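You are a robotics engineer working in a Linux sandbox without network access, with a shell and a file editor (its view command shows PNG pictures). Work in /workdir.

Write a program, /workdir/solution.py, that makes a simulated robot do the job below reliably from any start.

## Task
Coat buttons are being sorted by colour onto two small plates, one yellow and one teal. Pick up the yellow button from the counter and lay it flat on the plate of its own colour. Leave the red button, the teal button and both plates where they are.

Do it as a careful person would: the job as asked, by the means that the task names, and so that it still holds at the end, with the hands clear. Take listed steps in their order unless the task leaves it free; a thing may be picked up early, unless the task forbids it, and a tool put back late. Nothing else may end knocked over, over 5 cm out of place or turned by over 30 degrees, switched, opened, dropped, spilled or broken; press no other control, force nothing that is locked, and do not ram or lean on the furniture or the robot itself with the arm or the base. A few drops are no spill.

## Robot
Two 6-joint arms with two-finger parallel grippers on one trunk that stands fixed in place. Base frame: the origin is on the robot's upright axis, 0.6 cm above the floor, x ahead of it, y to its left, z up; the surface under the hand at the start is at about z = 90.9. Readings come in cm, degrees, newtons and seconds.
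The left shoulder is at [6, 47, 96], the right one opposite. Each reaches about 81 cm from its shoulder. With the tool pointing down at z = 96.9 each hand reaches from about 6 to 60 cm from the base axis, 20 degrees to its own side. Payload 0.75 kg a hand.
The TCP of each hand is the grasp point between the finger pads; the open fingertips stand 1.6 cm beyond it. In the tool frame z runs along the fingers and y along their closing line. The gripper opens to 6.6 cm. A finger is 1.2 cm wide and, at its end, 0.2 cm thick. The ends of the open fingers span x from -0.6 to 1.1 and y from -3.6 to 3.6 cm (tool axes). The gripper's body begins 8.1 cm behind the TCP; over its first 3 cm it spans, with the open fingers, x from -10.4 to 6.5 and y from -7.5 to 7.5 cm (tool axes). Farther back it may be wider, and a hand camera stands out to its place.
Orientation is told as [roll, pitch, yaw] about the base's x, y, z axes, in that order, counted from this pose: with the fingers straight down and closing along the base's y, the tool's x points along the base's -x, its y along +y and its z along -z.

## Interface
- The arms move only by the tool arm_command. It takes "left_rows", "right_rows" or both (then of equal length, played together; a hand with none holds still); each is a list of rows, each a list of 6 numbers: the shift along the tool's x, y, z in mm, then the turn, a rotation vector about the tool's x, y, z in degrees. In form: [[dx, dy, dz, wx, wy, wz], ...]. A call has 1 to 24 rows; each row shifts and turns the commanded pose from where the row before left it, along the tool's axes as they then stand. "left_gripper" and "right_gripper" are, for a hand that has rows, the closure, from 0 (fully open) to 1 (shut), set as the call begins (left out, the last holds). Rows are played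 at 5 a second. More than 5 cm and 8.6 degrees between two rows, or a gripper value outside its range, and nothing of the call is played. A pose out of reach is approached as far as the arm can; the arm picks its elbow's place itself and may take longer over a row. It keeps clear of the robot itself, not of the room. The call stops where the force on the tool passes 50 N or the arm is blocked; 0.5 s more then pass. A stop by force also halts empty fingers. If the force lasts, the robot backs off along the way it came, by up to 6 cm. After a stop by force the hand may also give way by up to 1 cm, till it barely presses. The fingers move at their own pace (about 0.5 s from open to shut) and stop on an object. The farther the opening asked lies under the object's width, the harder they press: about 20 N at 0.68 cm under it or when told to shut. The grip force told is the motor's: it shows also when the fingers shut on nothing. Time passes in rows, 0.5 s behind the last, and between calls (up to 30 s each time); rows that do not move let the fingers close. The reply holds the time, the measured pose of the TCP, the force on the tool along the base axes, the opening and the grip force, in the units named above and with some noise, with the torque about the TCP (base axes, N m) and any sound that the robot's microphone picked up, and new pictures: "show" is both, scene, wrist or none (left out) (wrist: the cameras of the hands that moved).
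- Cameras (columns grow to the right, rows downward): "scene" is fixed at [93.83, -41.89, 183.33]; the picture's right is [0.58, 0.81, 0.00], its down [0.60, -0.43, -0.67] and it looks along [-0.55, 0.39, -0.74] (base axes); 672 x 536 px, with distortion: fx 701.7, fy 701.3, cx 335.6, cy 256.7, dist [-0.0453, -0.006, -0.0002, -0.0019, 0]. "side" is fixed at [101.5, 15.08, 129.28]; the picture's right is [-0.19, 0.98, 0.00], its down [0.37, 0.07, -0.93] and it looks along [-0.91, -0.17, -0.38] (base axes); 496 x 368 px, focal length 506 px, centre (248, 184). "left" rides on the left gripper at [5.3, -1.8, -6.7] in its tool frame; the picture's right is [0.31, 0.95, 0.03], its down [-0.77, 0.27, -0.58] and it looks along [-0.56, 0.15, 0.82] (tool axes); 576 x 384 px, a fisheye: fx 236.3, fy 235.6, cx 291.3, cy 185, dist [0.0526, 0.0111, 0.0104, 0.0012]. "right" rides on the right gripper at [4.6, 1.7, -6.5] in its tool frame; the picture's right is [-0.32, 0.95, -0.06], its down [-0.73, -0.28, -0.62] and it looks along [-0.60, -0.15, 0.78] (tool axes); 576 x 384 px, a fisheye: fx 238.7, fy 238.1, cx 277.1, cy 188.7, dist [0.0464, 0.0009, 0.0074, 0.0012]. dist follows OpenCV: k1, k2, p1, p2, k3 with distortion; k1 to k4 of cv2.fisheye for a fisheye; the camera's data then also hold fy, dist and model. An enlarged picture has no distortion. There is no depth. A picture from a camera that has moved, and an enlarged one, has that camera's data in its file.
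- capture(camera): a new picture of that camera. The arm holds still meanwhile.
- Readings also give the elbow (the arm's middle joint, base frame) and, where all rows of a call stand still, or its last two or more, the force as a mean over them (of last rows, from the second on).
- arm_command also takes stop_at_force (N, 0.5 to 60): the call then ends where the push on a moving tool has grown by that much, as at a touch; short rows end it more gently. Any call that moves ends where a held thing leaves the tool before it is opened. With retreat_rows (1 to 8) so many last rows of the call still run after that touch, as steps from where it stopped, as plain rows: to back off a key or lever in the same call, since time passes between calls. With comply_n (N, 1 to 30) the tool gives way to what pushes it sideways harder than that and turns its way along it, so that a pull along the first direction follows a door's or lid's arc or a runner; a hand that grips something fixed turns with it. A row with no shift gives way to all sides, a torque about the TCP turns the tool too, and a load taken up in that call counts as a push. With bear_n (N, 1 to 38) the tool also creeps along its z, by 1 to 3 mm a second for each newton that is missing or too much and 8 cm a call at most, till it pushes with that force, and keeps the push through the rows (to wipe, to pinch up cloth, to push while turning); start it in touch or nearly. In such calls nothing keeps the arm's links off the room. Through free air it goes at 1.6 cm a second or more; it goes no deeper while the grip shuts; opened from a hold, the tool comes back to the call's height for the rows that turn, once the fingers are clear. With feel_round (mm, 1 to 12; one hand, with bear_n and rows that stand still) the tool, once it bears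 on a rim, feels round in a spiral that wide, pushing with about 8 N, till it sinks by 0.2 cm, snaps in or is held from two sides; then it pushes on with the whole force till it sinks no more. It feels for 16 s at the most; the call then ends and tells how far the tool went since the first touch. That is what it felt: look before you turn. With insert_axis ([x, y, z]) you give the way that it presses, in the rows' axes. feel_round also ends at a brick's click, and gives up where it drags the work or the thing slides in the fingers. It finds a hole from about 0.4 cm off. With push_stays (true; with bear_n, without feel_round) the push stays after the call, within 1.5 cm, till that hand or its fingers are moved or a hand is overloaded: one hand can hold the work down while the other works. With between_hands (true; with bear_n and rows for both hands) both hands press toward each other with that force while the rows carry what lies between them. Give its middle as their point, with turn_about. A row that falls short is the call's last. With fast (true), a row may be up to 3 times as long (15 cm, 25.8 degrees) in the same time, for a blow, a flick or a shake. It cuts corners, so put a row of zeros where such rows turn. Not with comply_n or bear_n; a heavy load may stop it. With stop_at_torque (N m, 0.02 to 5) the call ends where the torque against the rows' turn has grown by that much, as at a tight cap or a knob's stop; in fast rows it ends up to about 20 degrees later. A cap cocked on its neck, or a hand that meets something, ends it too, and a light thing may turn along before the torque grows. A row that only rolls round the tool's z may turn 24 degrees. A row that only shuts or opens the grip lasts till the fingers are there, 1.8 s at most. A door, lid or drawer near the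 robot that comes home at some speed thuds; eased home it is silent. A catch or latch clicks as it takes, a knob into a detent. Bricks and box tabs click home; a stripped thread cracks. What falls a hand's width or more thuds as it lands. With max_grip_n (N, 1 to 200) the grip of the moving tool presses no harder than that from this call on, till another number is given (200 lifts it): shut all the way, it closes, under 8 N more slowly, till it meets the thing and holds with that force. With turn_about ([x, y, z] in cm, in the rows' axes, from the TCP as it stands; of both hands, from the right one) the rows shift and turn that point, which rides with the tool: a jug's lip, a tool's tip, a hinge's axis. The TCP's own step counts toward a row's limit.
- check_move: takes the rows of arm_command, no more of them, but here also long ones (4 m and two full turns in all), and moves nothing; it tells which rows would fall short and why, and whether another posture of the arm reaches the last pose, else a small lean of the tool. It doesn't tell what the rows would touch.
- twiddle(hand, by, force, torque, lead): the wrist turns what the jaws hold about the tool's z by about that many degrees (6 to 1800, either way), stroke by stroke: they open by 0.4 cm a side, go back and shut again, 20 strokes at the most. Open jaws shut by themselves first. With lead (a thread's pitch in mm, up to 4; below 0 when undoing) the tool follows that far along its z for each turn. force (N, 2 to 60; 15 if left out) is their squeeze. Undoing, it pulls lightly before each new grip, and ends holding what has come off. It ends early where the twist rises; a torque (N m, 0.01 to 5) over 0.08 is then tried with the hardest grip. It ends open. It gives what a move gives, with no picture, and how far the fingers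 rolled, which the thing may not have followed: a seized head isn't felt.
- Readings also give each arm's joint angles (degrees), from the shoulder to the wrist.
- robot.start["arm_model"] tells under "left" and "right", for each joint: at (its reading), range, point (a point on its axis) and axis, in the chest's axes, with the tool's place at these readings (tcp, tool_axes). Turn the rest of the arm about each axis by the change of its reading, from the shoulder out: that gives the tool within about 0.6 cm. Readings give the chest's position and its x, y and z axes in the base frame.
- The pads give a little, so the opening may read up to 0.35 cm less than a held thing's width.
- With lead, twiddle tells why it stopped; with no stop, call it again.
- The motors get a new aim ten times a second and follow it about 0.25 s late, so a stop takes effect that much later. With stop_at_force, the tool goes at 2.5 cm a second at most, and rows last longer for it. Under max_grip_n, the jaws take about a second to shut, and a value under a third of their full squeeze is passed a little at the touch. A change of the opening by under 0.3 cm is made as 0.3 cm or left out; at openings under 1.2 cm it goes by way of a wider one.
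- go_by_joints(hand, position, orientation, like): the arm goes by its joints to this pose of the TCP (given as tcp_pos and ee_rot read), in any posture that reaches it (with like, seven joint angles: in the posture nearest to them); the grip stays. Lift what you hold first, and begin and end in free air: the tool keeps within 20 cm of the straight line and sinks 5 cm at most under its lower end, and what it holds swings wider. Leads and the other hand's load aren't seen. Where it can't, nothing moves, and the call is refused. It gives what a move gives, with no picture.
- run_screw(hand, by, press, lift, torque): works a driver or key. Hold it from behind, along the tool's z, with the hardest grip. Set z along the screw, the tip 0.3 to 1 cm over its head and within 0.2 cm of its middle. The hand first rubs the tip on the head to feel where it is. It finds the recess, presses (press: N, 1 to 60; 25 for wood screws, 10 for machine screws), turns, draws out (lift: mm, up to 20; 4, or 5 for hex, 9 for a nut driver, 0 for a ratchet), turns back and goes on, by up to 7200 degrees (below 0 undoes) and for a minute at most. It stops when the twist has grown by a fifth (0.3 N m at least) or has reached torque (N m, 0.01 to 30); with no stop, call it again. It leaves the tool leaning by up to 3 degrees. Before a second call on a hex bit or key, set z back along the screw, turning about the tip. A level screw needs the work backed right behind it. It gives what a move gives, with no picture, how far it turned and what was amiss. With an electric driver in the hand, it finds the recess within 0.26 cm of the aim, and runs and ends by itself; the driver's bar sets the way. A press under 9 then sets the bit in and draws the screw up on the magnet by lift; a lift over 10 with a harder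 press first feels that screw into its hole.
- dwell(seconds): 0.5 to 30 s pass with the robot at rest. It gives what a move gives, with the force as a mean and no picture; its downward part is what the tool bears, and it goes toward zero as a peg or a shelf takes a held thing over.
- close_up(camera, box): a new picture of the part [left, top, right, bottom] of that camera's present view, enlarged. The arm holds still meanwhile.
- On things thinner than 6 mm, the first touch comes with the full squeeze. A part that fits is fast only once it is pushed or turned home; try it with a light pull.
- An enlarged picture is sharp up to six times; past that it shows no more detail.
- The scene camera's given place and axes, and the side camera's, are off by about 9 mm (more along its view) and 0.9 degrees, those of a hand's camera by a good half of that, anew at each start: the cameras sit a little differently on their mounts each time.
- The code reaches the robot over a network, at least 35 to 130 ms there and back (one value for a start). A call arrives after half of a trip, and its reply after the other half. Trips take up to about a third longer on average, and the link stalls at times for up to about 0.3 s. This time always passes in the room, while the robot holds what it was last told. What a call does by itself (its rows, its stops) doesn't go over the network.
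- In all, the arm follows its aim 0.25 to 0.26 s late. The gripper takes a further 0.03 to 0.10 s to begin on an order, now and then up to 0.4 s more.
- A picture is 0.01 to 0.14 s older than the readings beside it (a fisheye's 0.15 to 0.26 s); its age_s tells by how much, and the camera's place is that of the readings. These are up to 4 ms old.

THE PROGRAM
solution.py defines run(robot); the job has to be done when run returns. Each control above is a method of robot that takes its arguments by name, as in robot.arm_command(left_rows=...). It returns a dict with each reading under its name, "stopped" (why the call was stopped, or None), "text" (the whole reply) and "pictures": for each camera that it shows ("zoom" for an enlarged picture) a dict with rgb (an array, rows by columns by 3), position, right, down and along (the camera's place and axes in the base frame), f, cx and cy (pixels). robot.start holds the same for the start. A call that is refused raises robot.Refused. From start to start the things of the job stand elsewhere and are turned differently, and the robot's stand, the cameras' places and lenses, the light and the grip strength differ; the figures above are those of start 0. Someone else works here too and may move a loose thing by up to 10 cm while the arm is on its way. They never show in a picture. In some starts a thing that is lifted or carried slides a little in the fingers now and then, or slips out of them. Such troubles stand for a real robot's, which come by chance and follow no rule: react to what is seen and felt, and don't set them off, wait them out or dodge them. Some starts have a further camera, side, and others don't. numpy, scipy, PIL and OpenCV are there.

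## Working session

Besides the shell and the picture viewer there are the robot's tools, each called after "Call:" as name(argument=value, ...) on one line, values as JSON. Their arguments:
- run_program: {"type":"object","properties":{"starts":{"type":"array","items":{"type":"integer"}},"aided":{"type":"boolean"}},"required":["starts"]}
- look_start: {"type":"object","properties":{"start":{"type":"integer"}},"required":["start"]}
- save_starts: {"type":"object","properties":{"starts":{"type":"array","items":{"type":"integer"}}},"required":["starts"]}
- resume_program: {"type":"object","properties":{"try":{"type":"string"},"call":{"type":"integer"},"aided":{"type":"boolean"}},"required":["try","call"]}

Start 0 reads:
t: 0.0
left_tcp_pos: [31.58, 16.2, 107.9]
left_ee_rot: [0.7, 0.5, 0.3]
left_ft_force: [-0.5, 0.4, 1.1]
left_torque: [0.03, 0.0, 0.01]
left_gripper_width: 6.6
left_grasp_force: 0.1
left_joint angles: [50.3, 8.9, 0.0, 75.1, 0.0, 96.9, 50.6]
left_elbow: [12.7, 38.9, 124.68]
right_tcp_pos: [28.52, -5.45, 107.82]
right_ee_rot: [-0.7, 0.3, 0.0]
right_ft_force: [-1.2, -0.3, 0.0]
right_torque: [-0.05, 0.01, -0.01]
right_gripper_width: 6.6
right_grasp_force: 0.1
right_joint angles: [61.6, 25.9, 0.0, 49.8, 0.0, 105.2, 61.5]
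right_elbow: [14.8, -30.8, 120.39]
chest position: [-0.0, 0.0, 95.99]
chest axes: [[1.0, 0.0, 0.0], [0.0, 1.0, 0.0], [0.0, 0.0, 1.0]]
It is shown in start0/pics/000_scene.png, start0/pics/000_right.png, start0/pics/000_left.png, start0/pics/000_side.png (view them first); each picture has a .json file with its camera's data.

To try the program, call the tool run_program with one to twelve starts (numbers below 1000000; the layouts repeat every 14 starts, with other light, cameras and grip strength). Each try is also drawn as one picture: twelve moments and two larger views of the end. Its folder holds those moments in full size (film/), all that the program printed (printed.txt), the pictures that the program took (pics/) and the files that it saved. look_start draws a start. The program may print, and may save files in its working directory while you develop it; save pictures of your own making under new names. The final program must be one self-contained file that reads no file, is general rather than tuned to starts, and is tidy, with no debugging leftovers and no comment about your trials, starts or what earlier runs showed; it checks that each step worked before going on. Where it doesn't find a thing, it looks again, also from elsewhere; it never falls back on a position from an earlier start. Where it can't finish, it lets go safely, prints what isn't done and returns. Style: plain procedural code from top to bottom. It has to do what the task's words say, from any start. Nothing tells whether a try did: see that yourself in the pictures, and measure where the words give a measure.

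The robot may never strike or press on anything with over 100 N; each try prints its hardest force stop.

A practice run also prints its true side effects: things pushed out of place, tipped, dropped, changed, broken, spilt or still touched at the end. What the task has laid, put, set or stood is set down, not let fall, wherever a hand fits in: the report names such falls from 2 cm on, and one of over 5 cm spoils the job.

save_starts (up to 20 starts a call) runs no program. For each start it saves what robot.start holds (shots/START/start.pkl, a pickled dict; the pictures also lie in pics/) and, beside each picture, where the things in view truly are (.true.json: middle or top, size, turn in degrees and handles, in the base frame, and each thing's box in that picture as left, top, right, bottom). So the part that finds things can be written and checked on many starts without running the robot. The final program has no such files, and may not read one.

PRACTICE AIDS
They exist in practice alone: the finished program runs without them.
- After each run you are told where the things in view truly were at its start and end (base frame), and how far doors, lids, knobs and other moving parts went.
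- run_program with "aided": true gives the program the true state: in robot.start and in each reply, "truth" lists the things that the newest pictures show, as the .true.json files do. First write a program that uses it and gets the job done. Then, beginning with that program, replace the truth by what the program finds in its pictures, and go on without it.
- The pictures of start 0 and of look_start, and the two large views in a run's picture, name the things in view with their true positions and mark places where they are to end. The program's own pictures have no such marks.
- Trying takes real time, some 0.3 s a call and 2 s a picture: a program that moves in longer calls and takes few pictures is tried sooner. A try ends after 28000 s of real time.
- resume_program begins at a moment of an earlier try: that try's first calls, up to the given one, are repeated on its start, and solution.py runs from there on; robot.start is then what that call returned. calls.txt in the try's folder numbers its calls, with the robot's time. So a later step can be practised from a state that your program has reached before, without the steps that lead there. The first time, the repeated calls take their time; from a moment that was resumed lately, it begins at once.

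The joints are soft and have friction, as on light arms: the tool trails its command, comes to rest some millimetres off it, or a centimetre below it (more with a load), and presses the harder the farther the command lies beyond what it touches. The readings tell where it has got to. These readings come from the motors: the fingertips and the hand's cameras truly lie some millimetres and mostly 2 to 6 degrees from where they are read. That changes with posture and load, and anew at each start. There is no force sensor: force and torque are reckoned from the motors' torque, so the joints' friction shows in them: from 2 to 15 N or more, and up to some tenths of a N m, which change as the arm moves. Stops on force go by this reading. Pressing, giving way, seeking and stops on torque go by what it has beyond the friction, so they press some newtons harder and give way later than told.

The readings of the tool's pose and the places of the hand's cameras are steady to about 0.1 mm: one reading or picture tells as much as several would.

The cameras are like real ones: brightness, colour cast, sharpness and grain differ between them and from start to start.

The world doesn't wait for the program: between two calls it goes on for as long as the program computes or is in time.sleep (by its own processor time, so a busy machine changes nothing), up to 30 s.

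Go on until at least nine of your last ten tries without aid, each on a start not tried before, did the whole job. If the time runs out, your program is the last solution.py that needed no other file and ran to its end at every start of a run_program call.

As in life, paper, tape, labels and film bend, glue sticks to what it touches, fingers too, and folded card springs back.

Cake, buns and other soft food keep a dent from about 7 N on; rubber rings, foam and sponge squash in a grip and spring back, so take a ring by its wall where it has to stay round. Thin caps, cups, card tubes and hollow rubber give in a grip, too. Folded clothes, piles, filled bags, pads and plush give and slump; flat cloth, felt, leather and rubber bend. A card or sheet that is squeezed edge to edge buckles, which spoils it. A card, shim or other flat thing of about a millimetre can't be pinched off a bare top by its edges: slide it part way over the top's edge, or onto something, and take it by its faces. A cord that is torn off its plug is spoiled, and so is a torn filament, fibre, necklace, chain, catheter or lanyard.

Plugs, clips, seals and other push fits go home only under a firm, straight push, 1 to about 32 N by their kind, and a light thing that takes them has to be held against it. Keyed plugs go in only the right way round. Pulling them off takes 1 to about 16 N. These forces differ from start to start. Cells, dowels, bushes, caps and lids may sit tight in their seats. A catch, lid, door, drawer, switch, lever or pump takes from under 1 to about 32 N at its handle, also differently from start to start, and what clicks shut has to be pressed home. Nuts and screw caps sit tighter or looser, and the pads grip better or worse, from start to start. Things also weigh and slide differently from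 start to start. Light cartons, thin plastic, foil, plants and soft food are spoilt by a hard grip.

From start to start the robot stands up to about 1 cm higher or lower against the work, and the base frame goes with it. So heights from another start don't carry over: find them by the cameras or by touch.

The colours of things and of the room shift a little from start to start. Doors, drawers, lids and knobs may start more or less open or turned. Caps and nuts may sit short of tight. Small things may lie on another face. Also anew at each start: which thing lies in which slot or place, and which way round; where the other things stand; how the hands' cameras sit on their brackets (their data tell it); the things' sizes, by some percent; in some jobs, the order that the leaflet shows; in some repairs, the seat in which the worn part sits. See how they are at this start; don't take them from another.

```bash
cd /workdir; ls -laR . | head -50; cat start0/pics/*.json; nproc; python3 -c "import cv2, scipy, numpy; print(cv2.__version__, scipy.__version__, numpy.__version__)"
```

```text
.:
total 16
drwxr-xr-x  4 agent agent 4096 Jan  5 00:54 .
drwxr-xr-x 22 root  root  4096 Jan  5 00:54 ..
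drwxr-xr-x  2 agent agent 4096 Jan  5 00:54 pics
drwxr-xr-x  3 agent agent 4096 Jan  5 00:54 start0

./pics:
total 8
drwxr-xr-x 2 agent agent 4096 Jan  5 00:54 .
drwxr-xr-x 4 agent agent 4096 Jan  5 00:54 ..

./start0:
total 12
drwxr-xr-x 3 agent agent 4096 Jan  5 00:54 .
drwxr-xr-x 4 agent agent 4096 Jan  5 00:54 ..
drwxr-xr-x 2 agent agent 4096 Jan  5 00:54 pics

./start0/pics:
total 1316
drwxr-xr-x 2 agent agent   4096 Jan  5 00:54 .
drwxr-xr-x 3 agent agent   4096 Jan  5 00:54 ..
-rw-r--r-- 1 agent agent    270 Jan  1  1970 000_left.json
-rw-r--r-- 1 agent agent 298365 Jan  1  1970 000_left.png
-rw-r--r-- 1 agent agent    272 Jan  1  1970 000_right.json
-rw-r--r-- 1 agent agent 331839 Jan  1  1970 000_right.png
-rw-r--r-- 1 agent agent    276 Jan  1  1970 000_scene.json
-rw-r--r-- 1 agent agent 439799 Jan  1  1970 000_scene.png
-rw-r--r-- 1 agent agent    195 Jan  1  1970 000_side.json
-rw-r--r-- 1 agent agent 243284 Jan  1  1970 000_side.png
{"position": [26.18, 14.28, 114.61], "right": [-0.3145, 0.949, -0.0197], "down": [0.7743, 0.2685, 0.573], "along": [0.5491, 0.1649, -0.8193], "f": 236.3, "cx": 291.3, "cy": 185.0, "fy": 235.6, "dist": [0.0526, 0.0111, 0.0104, 0.0012], "model": "fisheye", "age_s": 0.225}{"position": [23.93, -3.71, 114.28], "right": [0.3159, 0.9477, 0.0442], "down": [0.7372, -0.2746, 0.6174], "along": [0.5972, -0.1625, -0.7854], "f": 238.7, "cx": 277.1, "cy": 188.7, "fy": 238.1, "dist": [0.0464, 0.0009, 0.0074, 0.0012], "model": "fisheye", "age_s": 0.182}{"position": [93.83, -41.89, 183.33], "right": [0.5819, 0.8132, 0.0], "down": [0.6013, -0.4303, -0.6733], "along": [-0.5475, 0.3918, -0.7394], "f": 701.7, "cx": 335.6, "cy": 256.7, "fy": 701.3, "dist": [-0.0453, -0.006, -0.0002, -0.0019, 0], "model": "radial", "age_s": 0.033}{"position": [101.5, 15.08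, 129.28], "right": [-0.1881, 0.9822, 0.0], "down": [0.3709, 0.071, -0.9259], "along": [-0.9094, -0.1741, -0.3777], "f": 505.5, "cx": 248.0, "cy": 184.0, "age_s": 0.023}2
4.12.0 1.16.1 2.3.5
```

View /workdir/start0/pics/000_scene.png

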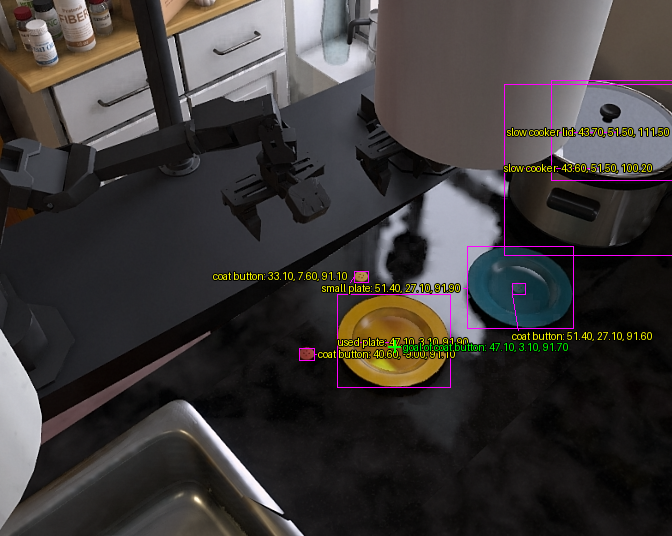

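View /workdir/start0/pics/000_right.png

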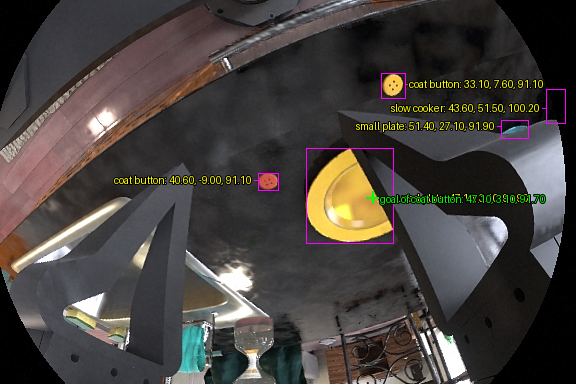

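View /workdir/start0/pics/000_left.png

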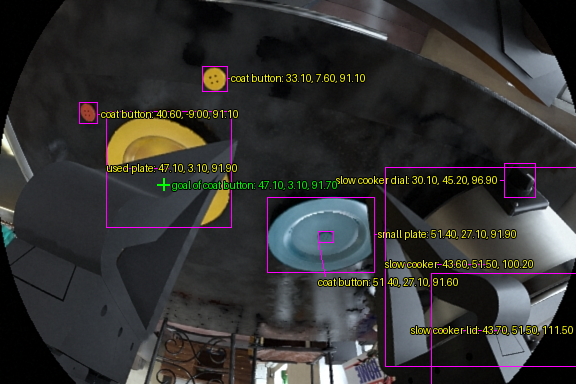

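View /workdir/start0/pics/000_side.png

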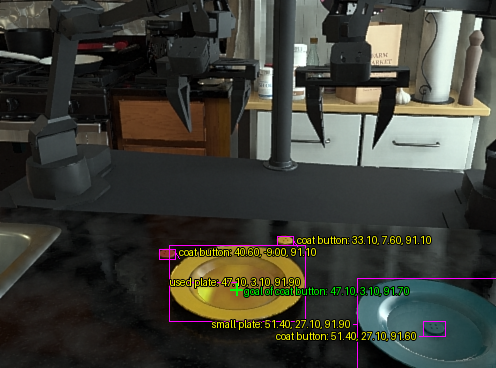

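Call:
save_starts(starts=[0,1,2,3,4,5,6,7,8,9,10,11,12,13,14,15,16,17,18,19])

```text
shots/0: start.pkl, pics/000_scene.true.json, pics/000_right.true.json, pics/000_left.true.json, pics/000_side.true.json
shots/1: start.pkl, pics/000_scene.true.json, pics/000_right.true.json, pics/000_left.true.json, pics/000_side.true.json
shots/2: start.pkl, pics/000_scene.true.json, pics/000_right.true.json, pics/000_left.true.json, pics/000_side.true.json
shots/3: start.pkl, pics/000_scene.true.json, pics/000_right.true.json, pics/000_left.true.json, pics/000_side.true.json
shots/4: start.pkl, pics/000_scene.true.json, pics/000_right.true.json, pics/000_left.true.json, pics/000_side.true.json
shots/5: start.pkl, pics/000_scene.true.json, pics/000_right.true.json, pics/000_left.true.json, pics/000_side.true.json
shots/6: start.pkl, pics/000_scene.true.json, pics/000_right.true.json, pics/000_left.true.json, pics/000_side.true.json
shots/7: start.pkl, pics/000_scene.true.json, pics/000_right.true.json, pics/000_left.true.json, pics/000_side.true.json
shots/8: start.pkl, pics/000_scene.true.json, pics/000_right.true.json, pics/000_left.true.json, pics/000_side.true.json
shots/9: start.pkl, pics/000_scene.true.json, pics/000_right.true.json, pics/000_left.true.json, pics/000_side.true.json
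shots/10: start.pkl, pics/000_scene.true.json, pics/000_right.true.json, pics/000_left.true.json, pics/000_side.true.json
shots/11: start.pkl, pics/000_scene.true.json, pics/000_right.true.json, pics/000_left.true.json, pics/000_side.true.json
shots/12: start.pkl, pics/000_scene.true.json, pics/000_right.true.json, pics/000_left.true.json, pics/000_side.true.json
shots/13: start.pkl, pics/000_scene.true.json, pics/000_right.true.json, pics/000_left.true.json, pics/000_side.true.json
shots/14: start.pkl, pics/000_scene.true.json, pics/000_right.true.json, pics/000_left.true.json, pics/000_side.true.json
shots/15: start.pkl, pics/000_scene.true.json, pics/000_right.true.json, pics/000_left.true.json, pics/000_side.true.json
shots/16: start.pkl, pics/000_scene.true.json, pics/000_right.true.json, pics/000_left.true.json, pics/000_side.true.json
shots/17: start.pkl, pics/000_scene.true.json, pics/000_right.true.json, pics/000_left.true.json, pics/000_side.true.json
shots/18: start.pkl, pics/000_scene.true.json, pics/000_right.true.json, pics/000_left.true.json, pics/000_side.true.json
shots/19: start.pkl, pics/000_scene.true.json, pics/000_right.true.json, pics/000_left.true.json, pics/000_side.true.json
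```

```bash
cd /workdir; ls -R shots/0; cat shots/0/pics/000_scene.true.json; echo; python3 -c "
import pickle
s=pickle.load(open('shots/0/start.pkl','rb'))
for k,v in s.items():
    if k=='pictures':
        for c,p in v.items():
            print(c,{a:(b if a!='rgb' else b.shape) for a,b in p.items()})
    else: print(k,repr(v))
"
```

```text
shots/0:
pics
start.pkl

shots/0/pics:
000_left.json
000_left.png
000_left.true.json
000_right.json
000_right.png
000_right.true.json
000_scene.json
000_scene.png
000_scene.true.json
000_side.json
000_side.png
000_side.true.json
{"time_s": 0.0, "things": [{"name": "coat button", "centre": [33.1, 7.6, 91.1], "size": [2.4, 2.4, 0.4], "yaw": 29.0, "tilt": 0, "foot_top_z": [90.9, 91.3], "box": [354, 271, 368, 282]}, {"name": "used plate", "centre": [47.1, 3.1, 91.9], "size": [17.6, 17.6, 2.0], "yaw": 3.0, "tilt": 0, "foot_top_z": [90.9, 92.9], "box": [337, 294, 450, 387]}, {"name": "coat button", "centre": [40.6, -9.0, 91.1], "size": [2.4, 2.4, 0.4], "yaw": 95.0, "tilt": 0, "foot_top_z": [90.9, 91.3], "box": [299, 348, 314, 360]}, {"name": "small plate", "centre": [51.4, 27.1, 91.9], "size": [17.6, 17.6, 2.0], "yaw": 95.0, "tilt": 0, "foot_top_z": [90.9, 92.9], "box": [467, 246, 573, 328]}, {"name": "coat button", "centre": [51.4, 27.1, 91.6], "size": [2.4, 2.4, 0.4], "yaw": 95.0, "tilt": 0, "foot_top_z": [91.4, 91.8], "box": [512, 283, 525, 294]}, {"name": "slow cooker dial", "centre": [30.1, 45.2, 96.9], "handles": [[29.5, 44.9, 96.9]], "moves": "turns", "axis": [0.91, 0.42, 0.0], "pivot": [31.0, 45.6, 96.9], "now": 0.0, "shut_open": [0.0, 150.0]}, {"name": "slow cooker lid", "centre": [43.7, 51.5, 111.5], "size": [26.2, 26.2, 4.0], "yaw": -65.0, "tilt": 0, "foot_top_z": [109.5, 113.5], "handles": [[43.7, 51.5, 113.0]], "box": [551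, 80, 687, 180]}, {"name": "slow cooker", "centre": [43.6, 51.5, 100.2], "size": [33.0, 27.8, 18.6], "yaw": -65.0, "tilt": 0, "foot_top_z": [90.9, 109.5], "box": [504, 84, 691, 255]}]}
stopped None
text 't: 0.0\nleft_tcp_pos: [31.58, 16.2, 107.9]\nleft_ee_rot: [0.7, 0.5, 0.3]\nleft_ft_force: [-0.5, 0.4, 1.1]\nleft_torque: [0.03, 0.0, 0.01]\nleft_gripper_width: 6.6\nleft_grasp_force: 0.1\nleft_joint angles: [50.3, 8.9, 0.0, 75.1, 0.0, 96.9, 50.6]\nleft_elbow: [12.7, 38.9, 124.68]\nright_tcp_pos: [28.52, -5.45, 107.82]\nright_ee_rot: [-0.7, 0.3, 0.0]\nright_ft_force: [-1.2, -0.3, 0.0]\nright_torque: [-0.05, 0.01, -0.01]\nright_gripper_width: 6.6\nright_grasp_force: 0.1\nright_joint angles: [61.6, 25.9, 0.0, 49.8, 0.0, 105.2, 61.5]\nright_elbow: [14.8, -30.8, 120.39]\nchest position: [-0.0, 0.0, 95.99]\nchest axes: [[1.0, 0.0, 0.0], [0.0, 1.0, 0.0], [0.0, 0.0, 1.0]]'
t 0.0
left_tcp_pos [31.58, 16.2, 107.9]
left_ee_rot [0.7, 0.5, 0.3]
left_ft_force [-0.5, 0.4, 1.1]
left_torque [0.03, 0.0, 0.01]
left_gripper_width 6.6
left_grasp_force 0.1
left_joint angles [50.3, 8.9, 0.0, 75.1, 0.0, 96.9, 50.6]
left_elbow [12.7, 38.9, 124.68]
right_tcp_pos [28.52, -5.45, 107.82]
right_ee_rot [-0.7, 0.3, 0.0]
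right_ft_force [-1.2, -0.3, 0.0]
right_torque [-0.05, 0.01, -0.01]
right_gripper_width 6.6
right_grasp_force 0.1
right_joint angles [61.6, 25.9, 0.0, 49.8, 0.0, 105.2, 61.5]
right_elbow [14.8, -30.8, 120.39]
chest position [-0.0, 0.0, 95.99]
chest axes [[1.0, 0.0, 0.0], [0.0, 1.0, 0.0], [0.0, 0.0, 1.0]]
scene {'position': array([ 93.83, -41.89, 183.33]), 'right': array([0.5819, 0.8132, 0.    ]), 'down': array([ 0.6013, -0.4303, -0.6733]), 'along': array([-0.5475,  0.3918, -0.7394]), 'f': 701.7, 'cx': 335.6, 'cy': 256.7, 'fy': 701.3, 'dist': array([-0.0453, -0.006 , -0.0002, -0.0019,  0.    ]), 'model': 'radial', 'age_s': 0.033, 'rgb': (536, 672, 3)}
right {'position': array([ 23.93,  -3.71, 114.28]), 'right': array([0.3159, 0.9477, 0.0442]), 'down': array([ 0.7372, -0.2746,  0.6174]), 'along': array([ 0.5972, -0.1625, -0.7854]), 'f': 238.7, 'cx': 277.1, 'cy': 188.7, 'fy': 238.1, 'dist': array([0.0464, 0.0009, 0.0074, 0.0012]), 'model': 'fisheye', 'age_s': 0.182, 'rgb': (384, 576, 3)}
left {'position': array([ 26.18,  14.28, 114.61]), 'right': array([-0.3145,  0.949 , -0.0197]), 'down': array([0.7743, 0.2685, 0.573 ]), 'along': array([ 0.5491,  0.1649, -0.8193]), 'f': 236.3, 'cx': 291.3, 'cy': 185.0, 'fy': 235.6, 'dist': array([0.0526, 0.0111, 0.0104, 0.0012]), 'model': 'fisheye', 'age_s': 0.225, 'rgb': (384, 576, 3)}
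side {'position': array([101.5 ,  15.08, 129.28]), 'right': array([-0.1881,  0.9822,  0.    ]), 'down': array([ 0.3709,  0.071 , -0.9259]), 'along': array([-0.9094, -0.1741, -0.3777]), 'f': 505.5, 'cx': 248.0, 'cy': 184.0, 'age_s': 0.023, 'rgb': (368, 496, 3)}
arm_model {'left': {'at': [50.33, 8.85, 0.0, 75.13, -0.05, 96.88, 50.56], 'range': [[-175.0, 175.0], [-104.0, 70.0], [0.0, 0.0], [2.0, 178.0], [-175.0, 175.0], [-105.0, 126.0], [-175.0, 175.0]], 'point': [[6.0, 47.0, -4.8], [6.0, 47.0, 0.0], [6.0, 47.0, 0.0], [12.7, 38.92, 28.73], [25.4, 23.61, 30.82], [31.75, 15.95, 31.87], [31.66, 16.08, 21.4]], 'axis': [[0.0, 0.0, -1.0], [0.7697, 0.6384, 0.0], [0.0, 0.0, 0.0], [0.7697, 0.6384, 0.0], [-0.6349, 0.7655, -0.1049], [0.7696, 0.6385, 0.0008], [0.0089, -0.012, 0.9999]], 'slides': [False, False, False, False, False, False, False], 'tcp': [31.58, 16.19, 11.9], 'tool_axes': [[-1.0, -0.005, 0.0081], [-0.0049, 0.9999, 0.0121], [-0.0081, 0.012, -0.9999]]}, 'right': {'at': [61.57, 25.92, 0.0, 49.77, -0.02, 105.16, 61.48], 'range': [[-175.0, 175.0], [-104.0, 70.0], [0.0, 0.0], [2.0, 178.0], [-175.0, 175.0], [-105.0, 126.0], [-175.0, 175.0]], 'point': [[6.0, -47.0, -4.81], [6.0, -47.0, 0.0], [6.0, -47.0, 0.0], [14.79, -30.76, 24.38], [24.02, -13.72, 29.33], [28.63, -5.2, 31.8], [28.56, -5.34, 21.32]], 'axis': [[0.0, 0.0, 1.0], [-0.8794, 0.4762, 0.0], [0.0, 0.0, 0.0], [-0.8794, 0.4762, 0.0], [0.4614, 0.8521, 0.2472], [-0.8793, 0.4762, -0.0003], [-0.0068, -0.0131, -0.9999]], 'slides': [False, False, False, False, False, False, False], 'tcp': [28.51, -5.46, 11.82], 'tool_axes': [[-1.0, -0.0007, 0.006], [-0.0007, 0.9999, -0.0131], [-0.006, -0.0131, -0.9999]]}}
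```

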